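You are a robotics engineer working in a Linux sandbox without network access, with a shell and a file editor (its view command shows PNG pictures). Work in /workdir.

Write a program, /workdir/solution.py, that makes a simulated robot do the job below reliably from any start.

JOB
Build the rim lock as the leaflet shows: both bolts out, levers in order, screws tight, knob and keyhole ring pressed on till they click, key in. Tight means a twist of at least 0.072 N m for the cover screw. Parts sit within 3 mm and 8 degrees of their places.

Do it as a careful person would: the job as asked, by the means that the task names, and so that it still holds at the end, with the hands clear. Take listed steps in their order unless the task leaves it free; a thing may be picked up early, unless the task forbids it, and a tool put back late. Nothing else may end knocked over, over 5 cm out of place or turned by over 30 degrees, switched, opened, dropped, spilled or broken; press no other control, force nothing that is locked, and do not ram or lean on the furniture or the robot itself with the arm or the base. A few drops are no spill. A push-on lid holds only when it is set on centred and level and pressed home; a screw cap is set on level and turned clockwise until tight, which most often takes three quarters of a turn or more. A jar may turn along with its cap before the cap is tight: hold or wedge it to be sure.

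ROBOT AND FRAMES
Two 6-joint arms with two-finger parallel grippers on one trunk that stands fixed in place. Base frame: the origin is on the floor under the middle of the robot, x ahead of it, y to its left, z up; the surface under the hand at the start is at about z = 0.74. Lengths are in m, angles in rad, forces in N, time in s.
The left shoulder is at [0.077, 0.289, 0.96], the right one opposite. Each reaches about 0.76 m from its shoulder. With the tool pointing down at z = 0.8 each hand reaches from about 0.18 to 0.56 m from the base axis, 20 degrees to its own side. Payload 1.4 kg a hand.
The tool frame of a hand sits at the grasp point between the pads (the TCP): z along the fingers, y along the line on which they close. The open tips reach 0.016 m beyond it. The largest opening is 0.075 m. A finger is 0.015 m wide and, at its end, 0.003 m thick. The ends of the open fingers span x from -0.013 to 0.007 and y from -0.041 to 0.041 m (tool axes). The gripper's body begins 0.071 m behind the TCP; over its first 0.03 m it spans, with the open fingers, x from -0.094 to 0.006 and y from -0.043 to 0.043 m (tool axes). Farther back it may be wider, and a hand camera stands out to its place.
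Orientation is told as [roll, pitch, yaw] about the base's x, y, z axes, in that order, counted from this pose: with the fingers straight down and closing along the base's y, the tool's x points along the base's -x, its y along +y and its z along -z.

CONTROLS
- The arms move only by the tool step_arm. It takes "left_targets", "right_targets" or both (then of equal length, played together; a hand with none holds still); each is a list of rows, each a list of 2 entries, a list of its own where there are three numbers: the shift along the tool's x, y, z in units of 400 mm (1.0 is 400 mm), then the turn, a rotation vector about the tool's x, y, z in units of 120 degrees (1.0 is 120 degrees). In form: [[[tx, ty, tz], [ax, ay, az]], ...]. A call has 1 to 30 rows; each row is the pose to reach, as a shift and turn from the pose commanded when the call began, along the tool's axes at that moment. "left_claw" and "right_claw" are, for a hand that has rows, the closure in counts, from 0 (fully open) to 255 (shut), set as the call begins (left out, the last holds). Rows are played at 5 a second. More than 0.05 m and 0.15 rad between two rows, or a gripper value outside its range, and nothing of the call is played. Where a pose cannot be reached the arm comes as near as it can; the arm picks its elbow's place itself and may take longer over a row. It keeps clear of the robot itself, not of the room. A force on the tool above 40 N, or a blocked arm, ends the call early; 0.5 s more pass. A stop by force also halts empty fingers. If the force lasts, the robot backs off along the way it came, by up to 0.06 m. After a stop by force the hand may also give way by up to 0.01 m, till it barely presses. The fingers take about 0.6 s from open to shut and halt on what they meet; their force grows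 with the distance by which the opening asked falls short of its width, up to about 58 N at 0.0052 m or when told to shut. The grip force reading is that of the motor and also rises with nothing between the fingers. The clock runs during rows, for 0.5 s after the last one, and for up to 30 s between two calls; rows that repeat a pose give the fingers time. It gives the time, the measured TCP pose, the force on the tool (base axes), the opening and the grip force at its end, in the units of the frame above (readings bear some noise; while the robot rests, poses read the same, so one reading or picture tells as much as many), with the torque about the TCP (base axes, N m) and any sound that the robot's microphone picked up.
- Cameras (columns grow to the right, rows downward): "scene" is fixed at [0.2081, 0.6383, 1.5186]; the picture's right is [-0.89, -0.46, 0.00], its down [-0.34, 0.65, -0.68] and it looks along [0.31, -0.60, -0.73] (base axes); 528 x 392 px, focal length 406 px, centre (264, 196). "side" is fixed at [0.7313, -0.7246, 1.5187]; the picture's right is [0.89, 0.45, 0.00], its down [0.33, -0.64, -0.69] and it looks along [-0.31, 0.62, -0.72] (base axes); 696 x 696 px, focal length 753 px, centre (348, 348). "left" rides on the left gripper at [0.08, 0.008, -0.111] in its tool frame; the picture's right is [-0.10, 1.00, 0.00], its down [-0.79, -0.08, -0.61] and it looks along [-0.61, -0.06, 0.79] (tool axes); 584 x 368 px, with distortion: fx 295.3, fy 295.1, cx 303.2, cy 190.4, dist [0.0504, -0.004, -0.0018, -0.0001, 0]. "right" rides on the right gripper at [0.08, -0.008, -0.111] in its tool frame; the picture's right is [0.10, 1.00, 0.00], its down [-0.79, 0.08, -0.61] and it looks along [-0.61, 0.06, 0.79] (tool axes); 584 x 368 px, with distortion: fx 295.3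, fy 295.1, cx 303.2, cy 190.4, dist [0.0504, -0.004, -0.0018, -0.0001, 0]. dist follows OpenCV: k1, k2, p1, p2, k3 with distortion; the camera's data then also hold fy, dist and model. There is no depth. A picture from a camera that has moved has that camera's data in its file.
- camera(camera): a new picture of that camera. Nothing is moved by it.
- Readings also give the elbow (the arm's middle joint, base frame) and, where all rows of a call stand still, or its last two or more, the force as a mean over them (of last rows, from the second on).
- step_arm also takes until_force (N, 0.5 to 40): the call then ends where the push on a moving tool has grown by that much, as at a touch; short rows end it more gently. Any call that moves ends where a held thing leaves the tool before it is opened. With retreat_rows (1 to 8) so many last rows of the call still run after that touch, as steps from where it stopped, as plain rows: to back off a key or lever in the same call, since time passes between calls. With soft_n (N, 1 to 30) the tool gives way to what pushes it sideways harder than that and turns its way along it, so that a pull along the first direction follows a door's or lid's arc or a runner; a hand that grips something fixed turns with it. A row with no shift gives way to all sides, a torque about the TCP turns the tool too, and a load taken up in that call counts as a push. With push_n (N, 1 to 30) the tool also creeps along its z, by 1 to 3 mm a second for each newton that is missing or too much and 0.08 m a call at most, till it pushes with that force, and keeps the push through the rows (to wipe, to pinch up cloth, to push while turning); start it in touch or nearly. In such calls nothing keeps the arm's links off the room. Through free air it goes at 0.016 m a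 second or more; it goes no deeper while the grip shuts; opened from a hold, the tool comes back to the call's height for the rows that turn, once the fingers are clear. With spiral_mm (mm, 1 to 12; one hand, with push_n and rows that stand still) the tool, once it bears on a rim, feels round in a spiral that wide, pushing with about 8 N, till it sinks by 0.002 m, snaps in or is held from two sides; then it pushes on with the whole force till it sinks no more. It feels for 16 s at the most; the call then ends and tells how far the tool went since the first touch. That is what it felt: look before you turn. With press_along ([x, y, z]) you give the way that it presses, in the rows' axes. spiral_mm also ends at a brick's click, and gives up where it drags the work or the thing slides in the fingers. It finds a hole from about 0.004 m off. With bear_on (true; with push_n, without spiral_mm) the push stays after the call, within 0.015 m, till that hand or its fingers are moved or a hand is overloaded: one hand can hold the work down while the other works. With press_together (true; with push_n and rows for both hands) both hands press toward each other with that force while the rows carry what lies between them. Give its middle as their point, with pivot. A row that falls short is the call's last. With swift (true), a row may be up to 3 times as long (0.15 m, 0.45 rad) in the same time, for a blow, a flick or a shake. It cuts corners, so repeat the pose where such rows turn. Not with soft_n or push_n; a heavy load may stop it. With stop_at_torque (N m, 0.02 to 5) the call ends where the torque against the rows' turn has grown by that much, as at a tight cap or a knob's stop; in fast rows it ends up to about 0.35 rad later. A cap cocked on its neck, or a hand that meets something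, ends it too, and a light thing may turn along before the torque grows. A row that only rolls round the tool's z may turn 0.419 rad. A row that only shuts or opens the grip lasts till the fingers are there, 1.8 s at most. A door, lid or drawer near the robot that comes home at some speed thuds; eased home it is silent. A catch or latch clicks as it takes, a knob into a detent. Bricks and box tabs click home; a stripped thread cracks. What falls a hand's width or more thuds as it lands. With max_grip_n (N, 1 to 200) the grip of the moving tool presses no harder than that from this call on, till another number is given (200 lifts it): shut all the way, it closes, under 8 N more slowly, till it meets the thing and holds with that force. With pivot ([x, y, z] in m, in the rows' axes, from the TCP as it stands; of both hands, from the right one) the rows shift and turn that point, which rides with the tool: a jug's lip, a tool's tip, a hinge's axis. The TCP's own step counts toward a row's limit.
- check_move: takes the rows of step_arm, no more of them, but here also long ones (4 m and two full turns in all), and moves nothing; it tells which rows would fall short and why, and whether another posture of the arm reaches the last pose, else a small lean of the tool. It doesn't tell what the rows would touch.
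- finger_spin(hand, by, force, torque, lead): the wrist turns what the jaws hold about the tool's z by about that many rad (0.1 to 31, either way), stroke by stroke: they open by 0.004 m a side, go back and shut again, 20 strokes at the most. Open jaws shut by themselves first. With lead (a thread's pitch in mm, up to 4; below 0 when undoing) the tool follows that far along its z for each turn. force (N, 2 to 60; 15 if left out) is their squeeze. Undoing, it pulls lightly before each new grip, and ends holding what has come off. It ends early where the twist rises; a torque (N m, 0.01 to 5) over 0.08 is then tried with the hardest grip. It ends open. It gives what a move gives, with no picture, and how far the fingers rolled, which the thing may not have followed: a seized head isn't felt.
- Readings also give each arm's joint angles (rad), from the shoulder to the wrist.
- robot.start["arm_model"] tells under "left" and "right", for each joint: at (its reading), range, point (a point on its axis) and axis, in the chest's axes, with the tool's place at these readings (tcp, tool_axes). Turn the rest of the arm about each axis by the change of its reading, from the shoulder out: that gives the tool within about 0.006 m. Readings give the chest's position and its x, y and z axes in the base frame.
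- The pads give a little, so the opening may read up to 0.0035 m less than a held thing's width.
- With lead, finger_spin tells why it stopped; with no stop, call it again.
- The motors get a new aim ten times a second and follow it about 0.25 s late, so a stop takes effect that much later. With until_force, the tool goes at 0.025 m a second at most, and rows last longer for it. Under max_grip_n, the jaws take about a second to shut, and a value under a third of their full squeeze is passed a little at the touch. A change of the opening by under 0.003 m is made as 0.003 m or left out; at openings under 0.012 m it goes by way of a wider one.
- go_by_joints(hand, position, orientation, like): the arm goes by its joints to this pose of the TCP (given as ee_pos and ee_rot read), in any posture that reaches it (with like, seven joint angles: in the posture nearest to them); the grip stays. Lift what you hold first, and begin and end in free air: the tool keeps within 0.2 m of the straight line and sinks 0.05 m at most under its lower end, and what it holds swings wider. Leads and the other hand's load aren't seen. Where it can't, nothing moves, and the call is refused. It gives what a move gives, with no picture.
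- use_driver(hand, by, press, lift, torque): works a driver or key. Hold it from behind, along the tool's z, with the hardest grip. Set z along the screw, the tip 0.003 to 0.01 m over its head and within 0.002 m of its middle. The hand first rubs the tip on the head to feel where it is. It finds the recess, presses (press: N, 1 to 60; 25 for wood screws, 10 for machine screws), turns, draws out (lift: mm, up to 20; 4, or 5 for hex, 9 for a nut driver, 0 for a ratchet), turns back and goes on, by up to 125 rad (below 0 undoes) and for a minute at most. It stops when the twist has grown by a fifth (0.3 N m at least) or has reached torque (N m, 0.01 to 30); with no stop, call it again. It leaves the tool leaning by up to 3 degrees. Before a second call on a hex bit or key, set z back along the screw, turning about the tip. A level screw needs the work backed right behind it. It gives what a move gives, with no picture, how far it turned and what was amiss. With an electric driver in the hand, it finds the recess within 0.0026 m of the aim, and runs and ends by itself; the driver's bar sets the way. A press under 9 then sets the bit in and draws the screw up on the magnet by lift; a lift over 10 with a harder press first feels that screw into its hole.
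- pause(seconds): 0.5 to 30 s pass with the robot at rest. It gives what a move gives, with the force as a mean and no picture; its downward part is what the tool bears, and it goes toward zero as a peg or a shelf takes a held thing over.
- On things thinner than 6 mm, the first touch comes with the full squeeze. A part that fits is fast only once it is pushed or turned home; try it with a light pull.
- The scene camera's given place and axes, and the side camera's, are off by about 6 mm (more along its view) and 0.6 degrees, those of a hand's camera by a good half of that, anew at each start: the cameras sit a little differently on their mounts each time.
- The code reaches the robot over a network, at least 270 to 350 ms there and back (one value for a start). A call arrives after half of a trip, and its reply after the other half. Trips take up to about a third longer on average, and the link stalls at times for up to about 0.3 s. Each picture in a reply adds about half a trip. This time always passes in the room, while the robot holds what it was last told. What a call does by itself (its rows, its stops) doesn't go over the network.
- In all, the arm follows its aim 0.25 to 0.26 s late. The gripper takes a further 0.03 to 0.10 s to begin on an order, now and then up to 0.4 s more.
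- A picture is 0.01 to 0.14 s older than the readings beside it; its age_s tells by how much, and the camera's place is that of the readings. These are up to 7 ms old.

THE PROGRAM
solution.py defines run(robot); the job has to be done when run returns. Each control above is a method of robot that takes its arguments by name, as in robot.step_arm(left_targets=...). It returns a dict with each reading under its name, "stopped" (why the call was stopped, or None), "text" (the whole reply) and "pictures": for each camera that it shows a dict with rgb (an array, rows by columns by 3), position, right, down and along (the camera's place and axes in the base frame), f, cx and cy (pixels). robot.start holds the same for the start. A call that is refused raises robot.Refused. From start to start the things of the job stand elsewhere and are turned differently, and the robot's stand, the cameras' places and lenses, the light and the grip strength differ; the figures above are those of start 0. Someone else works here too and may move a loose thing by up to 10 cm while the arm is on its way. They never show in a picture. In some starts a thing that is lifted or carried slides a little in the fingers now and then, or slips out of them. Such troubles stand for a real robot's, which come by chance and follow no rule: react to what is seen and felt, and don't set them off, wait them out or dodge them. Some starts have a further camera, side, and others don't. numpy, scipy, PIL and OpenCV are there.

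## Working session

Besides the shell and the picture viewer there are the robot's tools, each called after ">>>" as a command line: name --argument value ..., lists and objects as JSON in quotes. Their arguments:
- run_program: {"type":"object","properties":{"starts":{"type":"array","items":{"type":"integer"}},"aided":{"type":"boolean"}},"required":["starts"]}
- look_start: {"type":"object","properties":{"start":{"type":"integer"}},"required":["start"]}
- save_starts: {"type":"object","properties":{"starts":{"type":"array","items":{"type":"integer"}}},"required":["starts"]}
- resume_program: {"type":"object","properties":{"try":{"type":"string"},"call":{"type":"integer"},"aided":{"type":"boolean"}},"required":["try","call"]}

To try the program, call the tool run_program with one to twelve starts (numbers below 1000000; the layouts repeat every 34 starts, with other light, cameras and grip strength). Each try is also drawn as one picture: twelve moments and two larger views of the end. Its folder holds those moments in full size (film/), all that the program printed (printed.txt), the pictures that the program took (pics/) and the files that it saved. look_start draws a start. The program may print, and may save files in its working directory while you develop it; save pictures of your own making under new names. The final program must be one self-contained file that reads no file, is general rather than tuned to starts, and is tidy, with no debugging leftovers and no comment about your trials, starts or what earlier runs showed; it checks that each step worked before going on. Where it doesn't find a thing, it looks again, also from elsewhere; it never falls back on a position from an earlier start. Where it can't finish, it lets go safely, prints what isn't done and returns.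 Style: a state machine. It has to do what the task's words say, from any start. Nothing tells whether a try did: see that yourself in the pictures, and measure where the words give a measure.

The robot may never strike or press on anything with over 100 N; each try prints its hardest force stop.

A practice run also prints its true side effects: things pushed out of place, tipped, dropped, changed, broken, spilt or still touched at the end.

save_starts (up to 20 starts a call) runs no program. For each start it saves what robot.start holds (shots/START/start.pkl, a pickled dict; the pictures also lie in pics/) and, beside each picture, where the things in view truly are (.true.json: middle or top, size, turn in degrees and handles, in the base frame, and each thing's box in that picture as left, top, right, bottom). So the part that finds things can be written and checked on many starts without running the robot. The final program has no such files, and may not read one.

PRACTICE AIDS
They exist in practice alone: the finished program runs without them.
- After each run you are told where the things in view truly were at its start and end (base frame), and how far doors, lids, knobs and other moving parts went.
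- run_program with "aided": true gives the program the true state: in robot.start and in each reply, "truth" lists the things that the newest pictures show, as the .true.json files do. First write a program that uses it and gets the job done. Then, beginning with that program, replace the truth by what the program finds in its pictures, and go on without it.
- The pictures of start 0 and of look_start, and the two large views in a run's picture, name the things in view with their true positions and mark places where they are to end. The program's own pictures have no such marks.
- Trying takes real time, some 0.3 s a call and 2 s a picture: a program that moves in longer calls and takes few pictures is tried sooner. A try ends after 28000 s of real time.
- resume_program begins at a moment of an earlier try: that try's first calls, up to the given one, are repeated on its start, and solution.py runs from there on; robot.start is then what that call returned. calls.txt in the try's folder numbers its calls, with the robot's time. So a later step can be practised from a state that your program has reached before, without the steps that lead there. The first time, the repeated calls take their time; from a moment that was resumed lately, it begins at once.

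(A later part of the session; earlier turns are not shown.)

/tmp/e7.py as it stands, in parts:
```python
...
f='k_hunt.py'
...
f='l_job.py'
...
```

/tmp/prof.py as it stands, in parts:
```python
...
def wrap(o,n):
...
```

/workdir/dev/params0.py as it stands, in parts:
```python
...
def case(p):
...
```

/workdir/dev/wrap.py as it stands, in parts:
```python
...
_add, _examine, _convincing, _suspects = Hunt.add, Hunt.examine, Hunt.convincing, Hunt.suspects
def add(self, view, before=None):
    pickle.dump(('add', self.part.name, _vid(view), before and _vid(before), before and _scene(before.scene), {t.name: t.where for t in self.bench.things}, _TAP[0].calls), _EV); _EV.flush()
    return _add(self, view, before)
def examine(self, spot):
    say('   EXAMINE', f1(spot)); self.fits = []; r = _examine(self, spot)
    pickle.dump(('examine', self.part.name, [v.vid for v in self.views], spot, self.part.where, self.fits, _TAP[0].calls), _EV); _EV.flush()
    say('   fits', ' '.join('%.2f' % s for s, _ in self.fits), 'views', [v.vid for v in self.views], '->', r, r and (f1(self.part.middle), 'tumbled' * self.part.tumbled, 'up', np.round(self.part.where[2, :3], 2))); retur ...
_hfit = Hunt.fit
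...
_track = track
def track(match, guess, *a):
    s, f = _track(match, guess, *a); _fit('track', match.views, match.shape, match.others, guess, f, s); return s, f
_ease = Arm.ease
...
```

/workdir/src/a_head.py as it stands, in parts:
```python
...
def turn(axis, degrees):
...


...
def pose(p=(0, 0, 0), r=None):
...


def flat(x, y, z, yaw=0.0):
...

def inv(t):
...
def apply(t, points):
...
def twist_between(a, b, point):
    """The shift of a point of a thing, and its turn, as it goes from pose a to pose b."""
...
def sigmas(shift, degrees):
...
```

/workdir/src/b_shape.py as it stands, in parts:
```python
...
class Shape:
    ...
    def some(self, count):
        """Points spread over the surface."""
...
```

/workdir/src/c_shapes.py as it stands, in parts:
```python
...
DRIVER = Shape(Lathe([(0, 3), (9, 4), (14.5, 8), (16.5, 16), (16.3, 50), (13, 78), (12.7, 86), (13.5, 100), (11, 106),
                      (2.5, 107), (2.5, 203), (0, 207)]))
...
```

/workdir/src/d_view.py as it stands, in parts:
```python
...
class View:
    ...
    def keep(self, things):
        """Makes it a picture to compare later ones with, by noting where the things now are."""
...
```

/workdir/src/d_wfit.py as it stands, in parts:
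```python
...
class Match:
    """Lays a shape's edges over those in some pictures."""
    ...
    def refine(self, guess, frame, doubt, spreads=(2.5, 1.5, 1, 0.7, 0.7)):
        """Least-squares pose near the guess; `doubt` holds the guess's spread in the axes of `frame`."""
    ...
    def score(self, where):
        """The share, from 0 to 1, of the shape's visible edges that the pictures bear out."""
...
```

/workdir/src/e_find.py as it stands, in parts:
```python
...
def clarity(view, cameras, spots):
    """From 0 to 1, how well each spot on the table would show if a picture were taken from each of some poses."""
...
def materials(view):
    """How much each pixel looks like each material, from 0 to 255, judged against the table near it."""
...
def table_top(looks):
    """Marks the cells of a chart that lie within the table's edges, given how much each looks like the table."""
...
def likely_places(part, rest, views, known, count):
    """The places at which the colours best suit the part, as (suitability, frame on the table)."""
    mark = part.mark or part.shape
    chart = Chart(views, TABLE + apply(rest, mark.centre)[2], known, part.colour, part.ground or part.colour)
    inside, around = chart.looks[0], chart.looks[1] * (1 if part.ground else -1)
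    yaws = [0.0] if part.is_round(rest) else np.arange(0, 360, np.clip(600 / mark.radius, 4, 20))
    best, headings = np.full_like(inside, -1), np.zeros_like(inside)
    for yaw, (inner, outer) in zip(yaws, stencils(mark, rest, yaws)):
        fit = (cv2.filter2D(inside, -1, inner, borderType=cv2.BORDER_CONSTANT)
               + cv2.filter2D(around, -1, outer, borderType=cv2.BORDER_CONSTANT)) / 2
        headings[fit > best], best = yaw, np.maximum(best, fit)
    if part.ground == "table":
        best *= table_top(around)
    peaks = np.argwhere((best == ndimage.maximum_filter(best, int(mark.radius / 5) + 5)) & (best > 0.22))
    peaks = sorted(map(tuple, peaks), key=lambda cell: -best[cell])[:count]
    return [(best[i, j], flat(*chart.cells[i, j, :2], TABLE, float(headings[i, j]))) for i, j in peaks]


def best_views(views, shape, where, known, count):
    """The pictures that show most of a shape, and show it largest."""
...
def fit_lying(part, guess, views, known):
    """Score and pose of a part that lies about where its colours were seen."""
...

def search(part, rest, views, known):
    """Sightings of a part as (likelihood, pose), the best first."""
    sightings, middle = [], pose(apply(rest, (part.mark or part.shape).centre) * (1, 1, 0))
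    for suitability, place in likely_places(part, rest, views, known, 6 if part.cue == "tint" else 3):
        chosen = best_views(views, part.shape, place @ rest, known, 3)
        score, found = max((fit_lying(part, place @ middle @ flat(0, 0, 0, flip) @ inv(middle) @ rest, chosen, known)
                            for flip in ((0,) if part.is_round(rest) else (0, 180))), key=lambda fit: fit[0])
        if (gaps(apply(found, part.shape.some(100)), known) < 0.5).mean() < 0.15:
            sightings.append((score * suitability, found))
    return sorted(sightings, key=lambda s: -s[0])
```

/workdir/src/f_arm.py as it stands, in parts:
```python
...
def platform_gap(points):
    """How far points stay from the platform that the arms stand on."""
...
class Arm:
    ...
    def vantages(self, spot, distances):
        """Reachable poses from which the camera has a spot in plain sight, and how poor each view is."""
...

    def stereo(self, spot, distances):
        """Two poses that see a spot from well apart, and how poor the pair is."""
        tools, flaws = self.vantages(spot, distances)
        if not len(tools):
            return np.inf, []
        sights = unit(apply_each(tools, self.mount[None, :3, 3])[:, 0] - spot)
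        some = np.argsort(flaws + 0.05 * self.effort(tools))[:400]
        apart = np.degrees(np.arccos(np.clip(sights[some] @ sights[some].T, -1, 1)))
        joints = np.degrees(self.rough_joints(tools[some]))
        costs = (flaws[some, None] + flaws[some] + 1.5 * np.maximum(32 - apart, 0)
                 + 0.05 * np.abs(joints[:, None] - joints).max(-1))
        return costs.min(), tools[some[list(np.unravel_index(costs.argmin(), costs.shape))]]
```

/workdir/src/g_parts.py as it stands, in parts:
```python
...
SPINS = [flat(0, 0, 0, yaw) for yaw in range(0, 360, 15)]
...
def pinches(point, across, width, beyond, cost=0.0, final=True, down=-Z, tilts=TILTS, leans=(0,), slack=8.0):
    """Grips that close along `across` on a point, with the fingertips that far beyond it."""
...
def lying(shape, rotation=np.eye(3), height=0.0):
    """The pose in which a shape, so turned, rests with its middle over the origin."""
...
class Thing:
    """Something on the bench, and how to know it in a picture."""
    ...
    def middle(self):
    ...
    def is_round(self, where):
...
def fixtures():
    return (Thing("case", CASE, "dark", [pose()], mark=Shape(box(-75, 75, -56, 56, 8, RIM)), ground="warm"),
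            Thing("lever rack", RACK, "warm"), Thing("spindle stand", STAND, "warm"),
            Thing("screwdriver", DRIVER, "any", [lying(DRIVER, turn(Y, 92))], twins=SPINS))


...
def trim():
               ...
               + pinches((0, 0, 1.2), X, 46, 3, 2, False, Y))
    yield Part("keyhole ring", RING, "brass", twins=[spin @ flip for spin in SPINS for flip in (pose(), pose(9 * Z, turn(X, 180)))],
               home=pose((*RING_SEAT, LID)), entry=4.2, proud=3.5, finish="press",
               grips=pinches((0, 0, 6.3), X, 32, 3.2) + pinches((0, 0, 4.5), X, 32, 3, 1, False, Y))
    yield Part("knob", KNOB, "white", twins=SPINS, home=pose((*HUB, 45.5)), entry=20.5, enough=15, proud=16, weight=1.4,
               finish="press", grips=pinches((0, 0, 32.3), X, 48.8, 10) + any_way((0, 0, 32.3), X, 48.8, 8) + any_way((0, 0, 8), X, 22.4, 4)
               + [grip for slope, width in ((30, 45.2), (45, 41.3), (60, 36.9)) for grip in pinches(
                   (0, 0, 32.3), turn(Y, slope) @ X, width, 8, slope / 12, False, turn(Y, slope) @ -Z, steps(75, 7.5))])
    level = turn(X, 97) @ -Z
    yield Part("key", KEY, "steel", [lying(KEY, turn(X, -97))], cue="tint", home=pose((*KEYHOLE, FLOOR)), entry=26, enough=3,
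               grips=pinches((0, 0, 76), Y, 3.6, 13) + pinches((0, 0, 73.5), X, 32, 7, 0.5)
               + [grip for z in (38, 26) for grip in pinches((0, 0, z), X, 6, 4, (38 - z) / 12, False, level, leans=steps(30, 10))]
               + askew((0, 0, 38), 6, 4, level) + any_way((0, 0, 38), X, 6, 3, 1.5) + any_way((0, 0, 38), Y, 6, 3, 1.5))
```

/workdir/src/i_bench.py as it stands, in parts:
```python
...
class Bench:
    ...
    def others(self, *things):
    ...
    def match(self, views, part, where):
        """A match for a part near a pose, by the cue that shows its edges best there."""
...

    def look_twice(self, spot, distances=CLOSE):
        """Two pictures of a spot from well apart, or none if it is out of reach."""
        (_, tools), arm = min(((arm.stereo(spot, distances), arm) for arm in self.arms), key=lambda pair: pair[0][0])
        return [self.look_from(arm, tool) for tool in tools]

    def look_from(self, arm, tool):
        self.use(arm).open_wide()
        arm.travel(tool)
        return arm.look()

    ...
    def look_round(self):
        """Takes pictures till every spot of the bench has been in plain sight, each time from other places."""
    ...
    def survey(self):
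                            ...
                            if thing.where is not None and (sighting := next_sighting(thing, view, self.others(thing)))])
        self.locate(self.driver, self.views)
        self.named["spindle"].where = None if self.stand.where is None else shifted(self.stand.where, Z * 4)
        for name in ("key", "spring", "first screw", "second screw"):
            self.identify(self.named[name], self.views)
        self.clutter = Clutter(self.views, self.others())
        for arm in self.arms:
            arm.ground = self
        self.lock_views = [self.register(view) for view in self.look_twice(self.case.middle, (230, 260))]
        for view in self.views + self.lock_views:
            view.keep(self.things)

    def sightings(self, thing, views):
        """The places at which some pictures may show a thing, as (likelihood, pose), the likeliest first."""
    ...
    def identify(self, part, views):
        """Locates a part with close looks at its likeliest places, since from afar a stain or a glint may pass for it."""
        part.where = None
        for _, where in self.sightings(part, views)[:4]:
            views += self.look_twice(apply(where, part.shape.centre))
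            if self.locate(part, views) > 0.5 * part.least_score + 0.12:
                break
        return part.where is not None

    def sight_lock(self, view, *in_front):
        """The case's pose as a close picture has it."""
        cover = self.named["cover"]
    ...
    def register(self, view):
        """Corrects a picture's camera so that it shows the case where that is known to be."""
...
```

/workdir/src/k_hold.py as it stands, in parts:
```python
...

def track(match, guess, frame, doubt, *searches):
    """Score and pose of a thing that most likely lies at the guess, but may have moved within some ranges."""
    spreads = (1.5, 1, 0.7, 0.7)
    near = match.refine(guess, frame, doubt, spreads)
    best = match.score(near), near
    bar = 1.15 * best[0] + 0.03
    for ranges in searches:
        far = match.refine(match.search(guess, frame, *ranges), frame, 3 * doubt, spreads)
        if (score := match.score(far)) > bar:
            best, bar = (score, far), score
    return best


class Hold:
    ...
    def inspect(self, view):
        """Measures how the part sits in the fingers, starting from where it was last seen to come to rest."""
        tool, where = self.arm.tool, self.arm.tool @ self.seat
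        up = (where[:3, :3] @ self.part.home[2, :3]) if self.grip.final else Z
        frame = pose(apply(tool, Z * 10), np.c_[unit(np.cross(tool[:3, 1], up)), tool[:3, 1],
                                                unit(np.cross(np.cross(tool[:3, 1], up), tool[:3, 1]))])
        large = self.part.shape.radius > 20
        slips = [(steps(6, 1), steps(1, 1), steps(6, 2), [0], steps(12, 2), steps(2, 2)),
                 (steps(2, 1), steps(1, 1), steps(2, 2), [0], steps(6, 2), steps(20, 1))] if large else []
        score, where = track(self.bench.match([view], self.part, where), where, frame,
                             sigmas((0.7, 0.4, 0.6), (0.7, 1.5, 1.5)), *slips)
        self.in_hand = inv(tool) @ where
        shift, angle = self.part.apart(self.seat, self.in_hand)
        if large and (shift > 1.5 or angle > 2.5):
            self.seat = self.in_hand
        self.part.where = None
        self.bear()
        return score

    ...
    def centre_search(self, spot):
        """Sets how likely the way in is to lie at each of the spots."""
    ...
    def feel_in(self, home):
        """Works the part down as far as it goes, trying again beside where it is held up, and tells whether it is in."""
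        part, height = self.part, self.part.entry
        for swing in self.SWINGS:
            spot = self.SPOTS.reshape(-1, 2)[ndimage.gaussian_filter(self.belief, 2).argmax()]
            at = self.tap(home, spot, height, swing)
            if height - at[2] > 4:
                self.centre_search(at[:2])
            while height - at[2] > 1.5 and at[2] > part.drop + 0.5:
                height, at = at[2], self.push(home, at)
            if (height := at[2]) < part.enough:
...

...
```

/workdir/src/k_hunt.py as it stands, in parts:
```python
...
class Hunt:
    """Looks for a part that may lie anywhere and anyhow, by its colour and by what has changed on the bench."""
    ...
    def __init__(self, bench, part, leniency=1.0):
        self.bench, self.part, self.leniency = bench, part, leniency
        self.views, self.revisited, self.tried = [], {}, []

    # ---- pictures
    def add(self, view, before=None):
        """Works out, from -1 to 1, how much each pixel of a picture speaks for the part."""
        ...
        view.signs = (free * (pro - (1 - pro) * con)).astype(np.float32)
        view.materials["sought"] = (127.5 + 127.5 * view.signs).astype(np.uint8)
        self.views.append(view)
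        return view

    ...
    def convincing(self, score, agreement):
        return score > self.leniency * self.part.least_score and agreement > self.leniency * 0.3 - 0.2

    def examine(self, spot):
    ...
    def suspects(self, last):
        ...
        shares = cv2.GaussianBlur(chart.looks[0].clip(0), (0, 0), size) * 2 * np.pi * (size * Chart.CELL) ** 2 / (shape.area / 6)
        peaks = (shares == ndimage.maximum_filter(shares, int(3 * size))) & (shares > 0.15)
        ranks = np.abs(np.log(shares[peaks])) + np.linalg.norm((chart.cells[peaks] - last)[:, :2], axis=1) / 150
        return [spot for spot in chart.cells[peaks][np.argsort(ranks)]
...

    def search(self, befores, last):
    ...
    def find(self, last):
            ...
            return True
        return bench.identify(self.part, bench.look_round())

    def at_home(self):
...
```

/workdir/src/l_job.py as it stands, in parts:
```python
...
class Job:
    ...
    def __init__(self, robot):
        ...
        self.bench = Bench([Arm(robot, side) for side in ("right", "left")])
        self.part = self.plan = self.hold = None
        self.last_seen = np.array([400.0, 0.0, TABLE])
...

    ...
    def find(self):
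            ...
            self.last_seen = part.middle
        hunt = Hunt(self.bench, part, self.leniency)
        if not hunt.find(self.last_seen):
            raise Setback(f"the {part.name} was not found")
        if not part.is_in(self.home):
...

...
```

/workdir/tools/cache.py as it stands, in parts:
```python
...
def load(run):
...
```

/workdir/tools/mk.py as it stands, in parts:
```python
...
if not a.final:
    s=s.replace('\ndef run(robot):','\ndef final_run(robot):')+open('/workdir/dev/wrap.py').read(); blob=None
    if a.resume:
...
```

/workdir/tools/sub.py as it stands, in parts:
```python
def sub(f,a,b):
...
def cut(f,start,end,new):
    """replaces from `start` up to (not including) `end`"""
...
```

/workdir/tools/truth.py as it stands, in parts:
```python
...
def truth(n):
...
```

View /tmp/a.png

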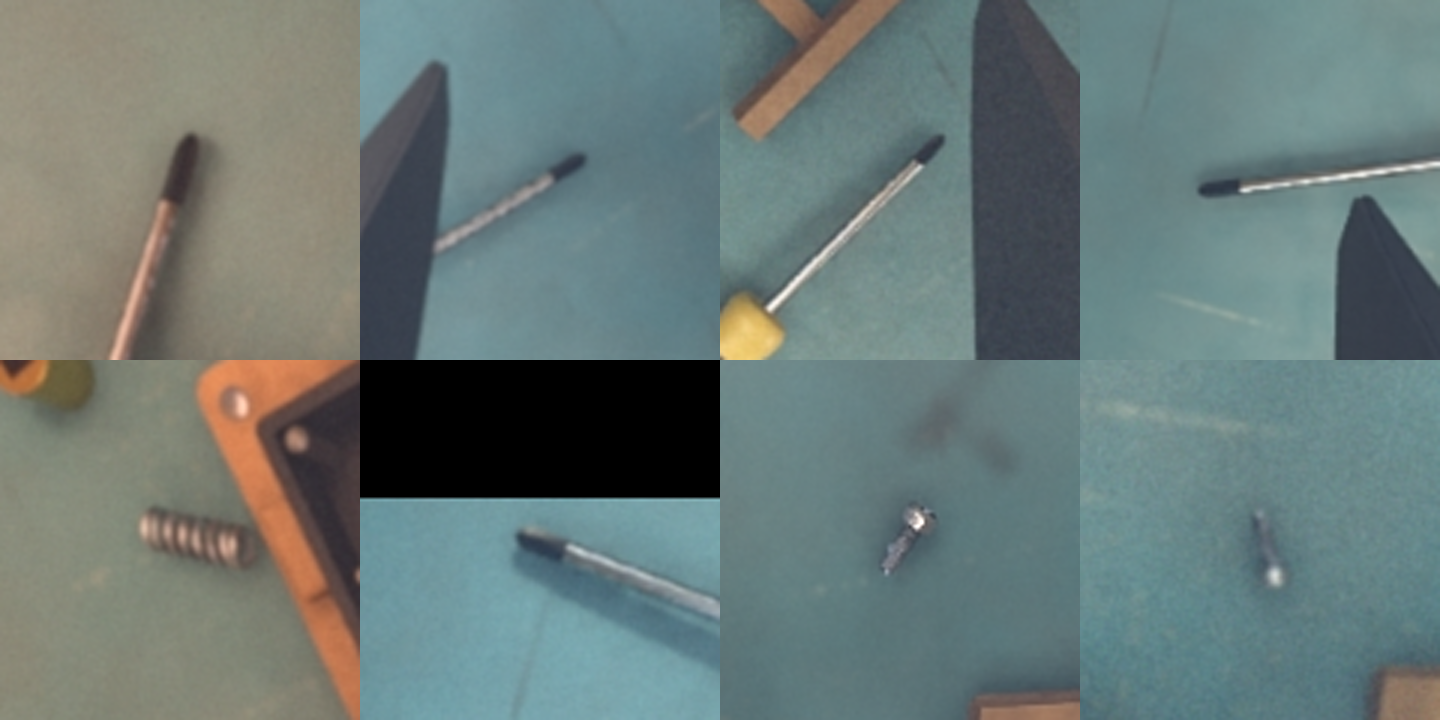

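```bash
cd /workdir/tools; cat > /tmp/v.py <<'EOF'
import sys; sys.path.insert(0,'/workdir/tools')
from finder import *
for run in sys.argv[1:]:
    B=load(run); d=B.driver; T=[t for t in truth(int(run.split('start')[1])%34) if 'driver' in t['name']]
    for n in ('key','spring','first screw','second screw'): B.named[n].where=None
    known=B.others(d); rest=d.rests[0]; out=[]; middle=pose(apply(rest,d.shape.centre)*(1,1,0))
    for suit,place in likely_places(d,rest,B.views,known,3):
        chosen=best_views(B.views,d.shape,place@rest,known,3)
        s,found=max((fit_lying(d,place@middle@flat(0,0,0,flip)@inv(middle)@rest,chosen,known) for flip in (0,180)),key=lambda f:f[0])
        out.append('%.2f*%.2f=%.2f %s'%(suit,s,suit*s,apply(found,d.shape.centre)[:2].round()))
    print(run,[np.round(np.array(t['centre'][:2])*1000) for t in T],' | '.join(out),flush=True)
EOF
export OMP_NUM_THREADS=1; (timeout 550 python3 /tmp/v.py 044_start119 044_start120 044_start125 044_start126 044_start130 044_start131 044_start132 035_start18 035_start21 035_start23 035_start28 035_start30 > /tmp/o1.txt 2>&1 &  timeout 550 python3 /tmp/v.py 036_start102 036_start104 036_start105 036_start109 036_start110 036_start113 040_start114 040_start115 040_start116 040_start117 040_start118 040_start122 > /tmp/o2.txt 2>&1; wait); cat /tmp/o1.txt /tmp/o2.txt
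```

```text
044_start119 [] 0.84*0.48=0.40 [ 420. -570.] | 0.75*0.23=0.17 [ 321. -587.] | 0.56*0.22=0.12 [ 358. -298.]
044_start120 [] 0.52*0.19=0.10 [ 738. -497.] | 0.51*0.26=0.13 [ 675. -116.] | 0.44*0.51=0.23 [ 536. -616.]
044_start125 [] 0.90*0.57=0.51 [ 666. -424.] | 0.77*0.24=0.18 [ 569. -404.] | 0.52*0.42=0.22 [ 716. -273.]
044_start126 [] 0.89*0.58=0.51 [ 427. -469.] | 0.75*0.20=0.15 [ 328. -463.] | 0.54*0.24=0.13 [ 565. -421.]
044_start130 [] 0.82*0.59=0.49 [ 544. -517.] | 0.77*0.22=0.17 [ 447. -536.] | 0.52*0.38=0.20 [ 766. -343.]
044_start131 [] 0.87*0.62=0.54 [ 547. -335.] | 0.77*0.20=0.15 [ 451. -358.] | 0.53*0.33=0.17 [ 743. -148.]
044_start132 [] 0.90*0.63=0.57 [ 564. -474.] | 0.77*0.23=0.18 [ 468. -486.] | 0.51*0.36=0.18 [ 753. -243.]
035_start18 [] 0.81*0.55=0.45 [ 533. -616.] | 0.69*0.28=0.19 [ 435. -635.] | 0.52*0.29=0.15 [ 684. -112.]
035_start21 [] 0.54*0.39=0.21 [787. 382.] | 0.53*0.27=0.15 [655. -37.] | 0.51*0.17=0.09 [ 302. -617.]
035_start23 [] 0.91*0.56=0.51 [ 666. -422.] | 0.79*0.21=0.16 [ 567. -411.] | 0.54*0.25=0.13 [ 723. -276.]
035_start28 [] 0.58*0.25=0.14 [ 667. -422.] | 0.57*0.25=0.14 [ 575. -437.] | 0.55*0.56=0.31 [ 540. -517.]
035_start30 [] 0.65*0.52=0.34 [ 563. -472.] | 0.53*0.24=0.13 [ 466. -492.] | 0.49*0.25=0.12 [ 753. -231.]
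036_start102 [] 0.94*0.69=0.65 [ 568. -568.] | 0.78*0.26=0.20 [ 471. -573.] | 0.55*0.16=0.09 [725. -39.]
036_start104 [] 0.91*0.58=0.53 [ 451. -460.] | 0.77*0.24=0.18 [ 359. -494.] | 0.58*0.32=0.18 [ 172. -524.]
036_start105 [] 0.77*0.56=0.43 [ 387. -577.] | 0.63*0.21=0.13 [ 292. -545.] | 0.55*0.28=0.16 [788. 417.]
036_start109 [] 0.85*0.55=0.47 [ 469. -548.] | 0.75*0.19=0.14 [ 371. -541.] | 0.55*0.51=0.28 [620.  22.]
036_start110 [] 0.89*0.51=0.45 [ 494. -406.] | 0.77*0.18=0.14 [ 395. -398.] | 0.53*0.20=0.10 [ 741. -216.]
036_start113 [] 0.64*0.52=0.33 [ 578. -547.] | 0.54*0.38=0.20 [677. 110.] | 0.52*0.34=0.18 [ 711. -303.]
040_start114 [] 0.66*0.51=0.34 [ 529. -619.] | 0.61*0.23=0.14 [ 432. -617.] | 0.51*0.35=0.18 [ 722. -500.]
040_start115 [] 0.88*0.65=0.57 [ 495. -437.] | 0.76*0.21=0.16 [ 396. -425.] | 0.54*0.38=0.20 [ 714. -336.]
040_start116 [] 0.90*0.54=0.49 [ 574. -388.] | 0.78*0.18=0.14 [ 481. -359.] | 0.54*0.17=0.09 [ 667. -275.]
040_start117 [] 0.86*0.60=0.52 [ 512. -476.] | 0.77*0.25=0.19 [ 421. -516.] | 0.54*0.33=0.18 [632. 109.]
040_start118 [] 0.85*0.54=0.46 [ 375. -396.] | 0.67*0.21=0.14 [ 276. -380.] | 0.62*0.24=0.15 [ 811. -482.]
040_start122 [] 0.93*0.63=0.58 [ 495. -448.] | 0.77*0.20=0.16 [ 399. -479.] | 0.56*0.27=0.15 [ 764. -539.]
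```

```bash
cd /workdir; python3 - <<'EOF'
import pickle, numpy as np, re
D=pickle.load(open('/tmp/steel1.pkl','rb'))+pickle.load(open('/tmp/steel2.pkl','rb'))
drv={}
for l in open('/tmp/o1.txt').readlines()+open('/tmp/o2.txt').readlines():
    c=[(float(a),float(x),float(y)) for a,x,y in re.findall(r'=([\d.]+) \[ *(-?\d+)\. +(-?\d+)\.\]',l)]
    drv[int(l.split()[0].split('start')[1])%34]=np.array(max(c)[1:])
def F2(d): return (np.mean(d['tint'])+np.mean(d['shade']))/2*d['suit']
D=[d for d in D if abs(d['at'][1])<570 and np.linalg.norm(d['at']-drv[int(d['run'].split('start')[1])%34])>125]
for name in ('key','spring','first screw'):
    S=[d for d in D if d['tag']=='all' and d['name']==name and d['err']>=0 and d['overlap']<0.15]
    print(name)
    for d in sorted([d for d in S if d['err']>14],key=lambda d:-F2(d))[:10 if 'screw' in name else 3]+sorted([d for d in S if d['err']<8],key=F2)[:8 if 'screw' in name else 0]:
        print('  ',d['run'],d['at'],'err %.0f suit %.2f in %.2f ar %.2f joint %.2f'%(d['err'],d['suit'],d['inside'],d['around'],d['joint']),np.round(d['tint'],2),np.round(d['shade'],2),np.round(d['dist']),'F2 %.3f'%F2(d))
d=pickle.load(open('/workdir/runs/044_start119/snap/0.pkl','rb'));
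import glob
for f in sorted(glob.glob('/workdir/runs/044_start119/snap/*.pkl'),key=lambda f:int(f.split('/')[-1][:-4]))[:3]:
    d=pickle.load(open(f,'rb')); print(f,d['state'],{k:v['where'] is not None for k,v in d['things'].items() if v['where'] is None})
EOF
```

```text
Traceback (most recent call last):
  File "<stdin>", line 8, in <module>
KeyError: 19
```

```bash
cd /workdir; python3 - <<'EOF'
import pickle, numpy as np, re
D=pickle.load(open('/tmp/steel1.pkl','rb'))+pickle.load(open('/tmp/steel2.pkl','rb'))
drv={}
for l in open('/tmp/o1.txt').readlines()+open('/tmp/o2.txt').readlines():
    c=[(float(a),float(x),float(y)) for a,x,y in re.findall(r'=([\d.]+) \[ *(-?\d+)\. +(-?\d+)\.\]',l)]
    drv[int(l.split()[0].split('start')[1])%34]=np.array(max(c)[1:])
def F2(d): return (np.mean(d['tint'])+np.mean(d['shade']))/2*d['suit']
D=[d for d in D if abs(d['at'][1])<570 and np.linalg.norm(d['at']-drv.get(int(d['run'].split('start')[1])%34,0))>125]
for name in ('key','spring','first screw'):
    S=[d for d in D if d['tag']=='all' and d['name']==name and d['err']>=0 and d['overlap']<0.15]
    print(name)
    for d in sorted([d for d in S if d['err']>14],key=lambda d:-F2(d))[:10 if 'screw' in name else 3]+sorted([d for d in S if d['err']<8],key=F2)[:8 if 'screw' in name else 0]:
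        print('  ',d['run'],d['at'],'err %.0f suit %.2f in %.2f ar %.2f joint %.2f'%(d['err'],d['suit'],d['inside'],d['around'],d['joint']),np.round(d['tint'],2),np.round(d['shade'],2),np.round(d['dist']),'F2 %.3f'%F2(d))
import glob
for f in sorted(glob.glob('/workdir/runs/044_start119/snap/*.pkl'),key=lambda f:int(f.split('/')[-1][:-4]))[:3]:
    d=pickle.load(open(f,'rb')); print(f,d['state'],{k:v['where'] is not None for k,v in d['things'].items() if v['where'] is None})
EOF
```

```text
key
   036_start102 [509. 316.] err 60 suit 0.31 in -0.08 ar 0.70 joint 0.35 [0.33 0.36 0.34] [0.41 0.42 0.44] [326. 354. 390.] F2 0.119
   036_start102 [504. 314.] err 59 suit 0.29 in -0.32 ar 0.91 joint 0.28 [0.25 0.29] [0.34 0.33] [328. 355.] F2 0.089
   036_start105 [ 567. -130.] err 62 suit 0.29 in -0.31 ar 0.89 joint 0.23 [0.2  0.26 0.31] [0.29 0.29 0.34] [292. 319. 343.] F2 0.083
spring
   040_start119 [ 471. -332.] err 113 suit 0.47 in 0.85 ar 0.10 joint 0.26 [0.32 0.39 0.34] [0.28 0.33 0.31] [335. 326. 343.] F2 0.155
   040_start122 [ 766. -554.] err 735 suit 0.37 in 0.80 ar -0.05 joint 0.28 [0.38 0.18 0.26] [0.56 0.24 0.55] [420. 422. 426.] F2 0.135
   040_start119 [ 480. -336.] err 115 suit 0.47 in 0.87 ar 0.08 joint 0.17 [0.21 0.36 0.29] [0.23 0.35 0.22] [332. 342. 330.] F2 0.131
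first screw
   040_start123 [490. 261.] err 267 suit 0.64 in 0.30 ar 0.99 joint 0.28 [0.4  0.25 0.2 ] [0.35 0.33 0.29] [230. 232. 286.] F2 0.194
   035_start21 [493. 261.] err 269 suit 0.63 in 0.29 ar 0.97 joint 0.25 [0.25 0.22 0.38] [0.3  0.28 0.39] [330. 346. 584.] F2 0.191
   040_start119 [ 505. -225.] err 338 suit 0.71 in 0.88 ar 0.54 joint 0.20 [0.27 0.23 0.14] [0.21 0.32 0.14] [285. 291. 345.] F2 0.155
   036_start105 [ 465. -319.] err 433 suit 0.51 in 0.60 ar 0.42 joint 0.31 [0.36 0.25 0.25] [0.27 0.26 0.27] [379. 429. 439.] F2 0.143
   044_start125 [378. -27.] err 491 suit 0.57 in 0.37 ar 0.77 joint 0.21 [0.27 0.21 0.29] [0.2  0.13 0.22] [227. 233. 232.] F2 0.125
   035_start23 [374. -24.] err 492 suit 0.51 in 0.36 ar 0.67 joint 0.21 [0.25 0.19 0.26] [0.3  0.18 0.27] [247. 246. 317.] F2 0.124
   036_start105 [ 262. -192.] err 260 suit 0.50 in 0.26 ar 0.74 joint 0.25 [0.25 0.24 0.22] [0.29 0.24 0.18] [259. 351. 359.] F2 0.119
   040_start115 [349.  11.] err 75 suit 0.57 in 0.33 ar 0.81 joint 0.17 [0.19 0.13 0.23] [0.26 0.12 0.23] [232. 234. 230.] F2 0.111
   044_start125 [399. -35.] err 492 suit 0.52 in 0.42 ar 0.63 joint 0.17 [0.22 0.23 0.21] [0.13 0.16 0.18] [229. 232. 232.] F2 0.099
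   040_start117 [174. -86.] err 395 suit 0.47 in 0.71 ar 0.23 joint 0.18 [0.18 0.12 0.21] [0.37 0.15 0.21] [252. 384. 418.] F2 0.097
   035_start18 [ 477. -108.] err 2 suit 0.42 in 0.39 ar 0.45 joint 0.19 [0.23 0.23 0.11] [0.34 0.18 0.15] [275. 324. 337.] F2 0.088
   044_start130 [497. 334.] err 2 suit 0.51 in 0.03 ar 0.99 joint 0.18 [0.21 0.17 0.22] [0.18 0.25 0.2 ] [232. 234. 245.] F2 0.105
   035_start30 [482. 357.] err 1 suit 0.48 in -0.03 ar 0.99 joint 0.19 [0.22 0.12 0.23] [0.3  0.34 0.19] [328. 335. 466.] F2 0.111
   044_start120 [ 475. -108.] err 1 suit 0.43 in 0.41 ar 0.45 joint 0.27 [0.3  0.3  0.23] [0.21 0.29 0.27] [230. 230. 268.] F2 0.116
   040_start120 [ 476. -107.] err 1 suit 0.50 in 0.56 ar 0.43 joint 0.27 [0.28 0.21 0.27] [0.26 0.19 0.27] [231. 232. 233.] F2 0.124
   040_start114 [433. 105.] err 1 suit 0.57 in 0.17 ar 0.98 joint 0.16 [0.22 0.14 0.09] [0.25 0.36 0.25] [231. 232. 232.] F2 0.127
   036_start104 [221.  65.] err 1 suit 0.41 in -0.13 ar 0.96 joint 0.24 [0.31 0.18 0.2 ] [0.48 0.42 0.43] [340. 384. 391.] F2 0.139
   044_start126 [272. 145.] err 1 suit 0.57 in 0.15 ar 0.99 joint 0.16 [0.12 0.14 0.23] [0.31 0.23 0.44] [233. 231. 330.] F2 0.139
/workdir/runs/044_start119/snap/0.pkl survey {'case': False, 'lever rack': False, 'spindle stand': False, 'screwdriver': False, 'deadbolt': False, 'red lever': False, 'yellow lever': False, 'green lever': False, 'blue lever': False, 'white lever': False, 'latch': False, 'follower': False, 'spring': False, 'cover': False, 'first screw': False, 'second screw': False, 'spindle': False, 'rose': False, 'keyhole ring': False, 'knob': False, 'key': False}
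/workdir/runs/044_start119/snap/163.pkl pick {'screwdriver': False}
/workdir/runs/044_start119/snap/179.pkl set_down {'screwdriver': False, 'deadbolt': False}
```

```bash
cd /workdir; python3 - <<'EOF'
import re,glob,collections
import numpy as np
S=collections.defaultdict(list)
for f in sorted(glob.glob('runs/04[04]_*/log.txt')):
    st=None
    for l in open(f):
        if '==' in l: st=l.split('==')[1].split()[0]
        m=re.search(r'CONVINCING (.*) score ([\d.-]+) agreement ([\d.-]+)',l)
        if m: S[(st,m[1] if 'screw' not in m[1] else 'screw')].append((float(m[2]),float(m[3])))
for k in sorted(S):
    v=sorted(S[k],key=lambda a:a[0]+.4*a[1]); print(k,len(v),' '.join('(%.2f %.2f)'%a for a in v[:5 if k[0]=='check' else 14]))
EOF
```

```text
('check', 'blue lever') 8 (0.57 0.98) (0.66 0.98) (0.67 0.98) (0.68 0.98) (0.68 0.98)
('check', 'cover') 7 (0.54 0.42) (0.56 0.38) (0.57 0.37) (0.58 0.39) (0.58 0.39)
('check', 'deadbolt') 8 (0.73 0.92) (0.72 0.97) (0.73 0.97) (0.74 0.97) (0.74 0.97)
('check', 'follower') 8 (0.59 0.66) (0.62 0.63) (0.64 0.63) (0.68 0.63) (0.70 0.69)
('check', 'green lever') 8 (0.56 0.88) (0.59 0.87) (0.59 0.90) (0.61 0.90) (0.62 0.94)
('check', 'key') 1 (0.52 0.52)
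('check', 'keyhole ring') 2 (0.81 0.91) (0.83 0.97)
('check', 'knob') 2 (0.51 0.94) (0.53 0.90)
('check', 'latch') 9 (0.63 0.90) (0.68 0.88) (0.66 0.93) (0.71 0.90) (0.70 0.93)
('check', 'red lever') 8 (0.60 0.96) (0.61 0.96) (0.61 0.96) (0.63 0.97) (0.65 0.96)
('check', 'rose') 2 (0.69 0.95) (0.76 0.97)
('check', 'screw') 12 (0.06 0.00) (0.41 0.38) (0.42 0.38) (0.61 0.32) (0.54 0.52)
('check', 'spindle') 4 (0.40 0.45) (0.47 0.64) (0.49 0.59) (0.50 0.71)
('check', 'spring') 8 (0.40 0.67) (0.62 0.59) (0.60 0.73) (0.61 0.77) (0.71 0.57)
('check', 'white lever') 8 (0.61 0.91) (0.61 0.93) (0.64 0.94) (0.66 0.91) (0.68 0.92)
('check', 'yellow lever') 8 (0.62 0.98) (0.63 0.98) (0.63 0.98) (0.64 0.98) (0.65 0.98)
('find', 'deadbolt') 3 (0.70 0.95) (0.72 0.94) (0.75 0.97)
('find', 'green lever') 2 (0.63 0.86) (0.66 0.79)
('find', 'key') 1 (0.47 0.60)
('find', 'knob') 1 (0.51 0.99)
('find', 'latch') 1 (0.67 0.49)
('find', 'red lever') 2 (0.62 0.60) (0.67 0.93)
('find', 'rose') 4 (0.60 0.97) (0.64 0.93) (0.63 0.97) (0.72 0.97)
('find', 'screw') 55 (0.03 -0.09) (0.01 0.02) (0.02 0.01) (0.01 0.06) (0.10 -0.15) (0.01 0.09) (0.06 -0.03) (0.05 0.00) (0.05 0.01) (0.08 -0.05) (0.02 0.12) (0.06 0.02) (0.05 0.05) (0.01 0.16)
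('find', 'spring') 9 (0.01 -0.78) (0.04 0.13) (0.18 0.09) (0.26 -0.01) (0.31 0.00) (0.46 -0.28) (0.36 0.32) (0.60 0.33) (0.69 0.32)
('find', 'white lever') 9 (0.08 -0.06) (0.11 0.00) (0.14 0.04) (0.17 0.02) (0.20 0.01) (0.54 0.00) (0.53 0.04) (0.57 0.05) (0.60 0.18)
```

```bash
cd /workdir; cat > /tmp/e2.py <<'EOF'
import sys; sys.path.insert(0,'/workdir/tools')
from sub import *
# finder
sub('e_find.py','''    yaws = [0.0] if part.is_round(rest) else np.arange(0, 360, np.clip(600 / mark.radius, 4, 20))
''','''    top = table_top(around) if part.ground == "table" else True
    if part.cue == "tint":    # it might be the end of something larger
        around = around - 4 * np.maximum(-around - 0.25, 0)
    yaws = [0.0] if part.is_round(rest) else np.arange(0, 360, np.clip(600 / mark.radius, 4, 20))
''')
sub('e_find.py','''    if part.ground == "table":
        best *= table_top(around)
''','''    best *= top
''')
sub('e_find.py','''def search(part, rest, views, known):''','''def score_singly(part, where, views, known):
    """A part's mean score by both cues in each picture by itself, since each camera may be a little off."""
    matches = [Match([view], part.shape, known, cue) for view in views for cue in ("shade", "tint")]
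    frame, doubt = pose(apply(where, part.shape.centre)), sigmas((1.5, 1.5, 0.5), (0.3, 0.3, 3))
    return np.mean([match.score(match.refine(where, frame, doubt)) for match in matches])


def search(part, rest, views, known):''')
sub('e_find.py','''            sightings.append((score * suitability, found))
''','''            score = score_singly(part, found, chosen, known) if part.cue == "tint" and chosen else score
            sightings.append((score * suitability, found))
''')
sub('g_parts.py','''Thing("screwdriver", DRIVER, "any", [lying(DRIVER, turn(Y, 92))], twins=SPINS)''','''Thing("screwdriver", DRIVER, "any", [lying(DRIVER, turn(Y, 92))], ground=None, twins=SPINS)''')
# lock views
cut('i_bench.py','    def look_twice(','    def look_from(','''    def look_twice(self, spot, distances=CLOSE, details=()):
        """Two pictures of a spot, and of some details round it, from well apart; none if it is out of reach."""
        pairs = []
        for arm in self.arms:
            tools, flaws = arm.vantages(spot, distances)
            if len(details) and len(tools):
                own = next(view for view in self.bench_views if view.arm is arm)
                flaws += 3 * (1 - clarity(own, tools @ arm.mount, details)).sum(1)
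            pairs.append((*arm.stereo(spot, tools, flaws), arm))
        _, tools, arm = min(pairs, key=lambda pair: pair[0])
        return [self.look_from(arm, tool) for tool in tools]

''')
sub('f_arm.py','''    def stereo(self, spot, distances):
        """Two poses that see a spot from well apart, and how poor the pair is."""
        tools, flaws = self.vantages(spot, distances)
''','''    def stereo(self, spot, tools, flaws):
        """How poor the best pair of some vantages is that see a spot from well apart, and that pair."""
''')
sub('i_bench.py','''        self.lock_views = [self.register(view) for view in self.look_twice(self.case.middle, (230, 260))]
        for view in self.views + self.lock_views:
            view.keep(self.things)
''','''        seats = np.vstack([apply(self.case.where @ part.home, part.shape.some(8)) for part in self.parts])
        self.lock_views = [self.register(view) for view in self.look_twice(self.case.middle, (230, 260, 290), seats)]
        for view in self.bench_views + self.lock_views:
            view.keep(self.things)
        self.views = []
''')
# hunt
sub('k_hunt.py','''        return score > self.leniency * self.part.least_score and agreement > self.leniency * 0.3 - 0.2
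''','''        least = self.part.least_score
        return score > self.leniency * least and score + 0.4 * agreement > np.sqrt(self.leniency) * (least + 0.13)
''')
sub('k_hunt.py','''(shares > 0.15)
''','''(shares > 0.15) & (platform_gap(chart.cells) > 35)
''')
sub('k_hunt.py','''        return bench.identify(self.part, bench.look_round())
''','''        self.revisited, self.tried = {view: self.add(view) for view in bench.look_round()}, []
        spots = [apply(where, self.part.shape.centre) for _, where in bench.sightings(self.part, list(self.revisited))]
        return any(map(self.examine, spots[:2])) or self.search([], last)
''')
sub('k_hunt.py','''        self.views, self.revisited, self.tried = [], {}, []
''','''        self.revisited, self.tried = {}, []
''')
sub('k_hunt.py','''        view.materials["sought"] = (127.5 + 127.5 * view.signs).astype(np.uint8)
        self.views.append(view)
''','''        view.materials["sought"] = (127.5 + 127.5 * view.signs).astype(np.uint8)
''')
sub('l_job.py','''        hunt = Hunt(self.bench, part, self.leniency)
        if not hunt.find(self.last_seen):
''','''        hunt = self.hunt = self.hunt or Hunt(self.bench, part, self.leniency)
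        found, self.hunt = hunt.find(self.last_seen), None
        if not found:
''')
sub('l_job.py','self.part = self.plan = self.hold = None','self.part = self.plan = self.hold = self.hunt = None')
sub('i_bench.py','''                break
        return part.where is not None

''','''                break

''')
sub('/workdir/dev/wrap.py',"    return _add(self, view, before)","    self.views = getattr(self, 'views', []) + [view.vid]\n    return _add(self, view, before)")
sub('/workdir/dev/wrap.py',"self.part.name, [v.vid for v in self.views], spot","self.part.name, list(getattr(self, 'views', [])), spot")
sub('/workdir/dev/wrap.py',"'views', [v.vid for v in self.views], '->'","'views', getattr(self, 'views', [])[-8:], '->'")
# key
sub('g_parts.py','''grips=pinches((0, 0, 76), Y, 3.6, 13) + pinches((0, 0, 73.5), X, 32, 7, 0.5)
''','''grips=pinches((0, 0, 76), Y, 3.6, 13, tilts=aside) + pinches((0, 0, 73.5), X, 32, 7, 0.5, tilts=aside)
               + pinches((0, 0, 76), Y, 3.6, 13, 5) + pinches((0, 0, 73.5), X, 32, 7, 5)
''')
sub('g_parts.py','''    level = turn(X, 97) @ -Z
''','''    level, aside = turn(X, 97) @ -Z, np.arange(-45, 1, 7.5)    # at these tilts the camera sees the shank from the side
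''')
sub('k_hold.py','''def track(match, guess, frame, doubt, *searches):
    """Score and pose of a thing that most likely lies at the guess, but may have moved within some ranges."""
''','''def track(match, guess, frame, doubt, *searches, toll=0.0):
    """Score and pose of a thing that most likely lies at the guess, but may have moved within some ranges.

    A move has to improve the score by `toll` for each mm.
    """
''')
sub('k_hold.py','''        if (score := match.score(far)) > bar:
            best, bar = (score, far), score
''','''        score, way = match.score(far), np.linalg.norm(twist_between(near, far, match.shape.centre)[:3])
        if score - toll * way > bar:
            best, bar = (score, far), score - toll * way
''')
sub('k_hold.py','(0.7, 1.5, 1.5)), *slips)','(0.7, 1.5, 1.5)), *slips, toll=0.012)')
sub('k_hold.py','self.centre_search(at[:2])','self.centre_search(np.clip(0.7 * at[:2], -1.5, 1.5))')
sub('/workdir/dev/wrap.py',"""def track(match, guess, *a):
    s, f = _track(match, guess, *a);""","""def track(match, guess, *a, **k):
    s, f = _track(match, guess, *a, **k);""")
EOF
python3 /tmp/e2.py; cat tools/layouts.py | head -60; cat tools/lib.py | head -40; grep -n "hand_over" runs/04*/log.txt | head -40
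```

```text
from offline import *
CASES=pickle.load(open('/workdir/dev/cases.pkl','rb')); CASES[23]=(520,-95,90); CASES[29]=(450,-140,90)
LEAF=pickle.load(open('/workdir/dev/leaflets.pkl','rb'))
def fake_clutter(n):
    c=Clutter.__new__(Clutter); b=LEAF[n].copy(); b[:,:150]&=False; b[:,-150:]&=False; b=ndimage.binary_dilation(b,iterations=3); c.low=np.array([150.,-600.])
    b[:25]=True; vars(c).update(__import__('oldclutter').upgrade(dict(low=c.low,to_any=1-b*1)))
    return c
def layout(n):
    r=R(); r.start=pickle.load(open(f'/workdir/shots/{n}/start.pkl','rb')); B=Bench([Arm(r,s) for s in('right','left')]); B.clutter=fake_clutter(n)
    rng=np.random.default_rng(n); T=truth(n); used=[]
    lev=[t for t in T if 'lever' in t['name']]; yaw=lev[0]['yaw']+180
    B.case.where=flat(*CASES[n][:2],TABLE,CASES[n][2])
    for p in B.parts:
        ts=[t for t in T if t['name']==NAMES.get(p.name,p.name.replace(' lever',' lock lever')) and t not in used]
        if not ts: continue
        t=ts[0]; used.append(t); y=t['yaw']+{'follower':90}.get(p.name,180)
        if p.name in('key','first screw','second screw'): y=rng.uniform(0,360)
        W=flat(0,0,TABLE,y)@p.rests[0]; d=np.array(t['centre'])*1000-apply(W,p.shape.centre)
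        p.where=shifted(W,d*(1,1,p.name in('cover','spindle')))
    B.rack.where=shifted(B.named['blue lever'].where,-14*Z); B.stand.where=shifted(B.named['spindle'].where,-4*Z)
    return B
def att(T): 
    z=T[:3,2]; return '%2.0f°'%np.degrees(np.arccos(-z[2]))
import sys,pickle,time,glob,os
sys.path.insert(0,'/workdir/tools')
for _f in sorted(glob.glob('/workdir/src/*.py')): exec(compile(open(_f).read(),_f,'exec'))
from mont import mont
_cb=colour_balance
def colour_balance(rgb): return np.ones(3,np.float32) if rgb is None else _cb(rgb)
np.set_printoptions(precision=2,suppress=True,linewidth=200)
def draw(v,items,z=3,pad=12,others=(),box=None):
    U=[v.project(apply(T,v.visible_edges(S,T,others)[0])) for S,T in items]; A=np.vstack(U+[v.project(apply(items[0][1],items[0][0].centre[None]))])
    B=A if box is None else np.array(box); a=np.clip(B.min(0)-pad,0,[570,355]).astype(int); b=np.maximum(B.max(0)+pad,a+10).astype(int)
    im=v.rgb[a[1]:b[1],a[0]:b[0]]; im=(255*np.clip(im/max(np.percentile(im,97),1),0,1)**.8).astype(np.uint8)
    if z>10: z=min(8,z/max(im.shape[:2]))
    im=cv2.resize(im,None,fx=z,fy=z,interpolation=cv2.INTER_CUBIC)
    for u in ((A-a+.5)*z-.5).round().astype(int):
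        if 0<=u[0]<im.shape[1] and 0<=u[1]<im.shape[0]: im[u[1],u[0]]=(255,0,0)
    return im
runs/044_start119/log.txt:1037:1195 3285.4 == hand_over key (real 5542 s, cpu 388 s)
runs/044_start131/log.txt:807: 925 2540.0 == hand_over key (real 5145 s, cpu 361 s)
runs/044_start131/log.txt:899:1021 2845.0 == hand_over key (real 5798 s, cpu 371 s)
runs/044_start132/log.txt:935:1101 2943.1 == hand_over second screw (real 5177 s, cpu 405 s)
runs/044_start132/log.txt:938:1105 2955.3 SETBACK hand_over second screw Setback('the second screw is not in the fingers as it should be')
```

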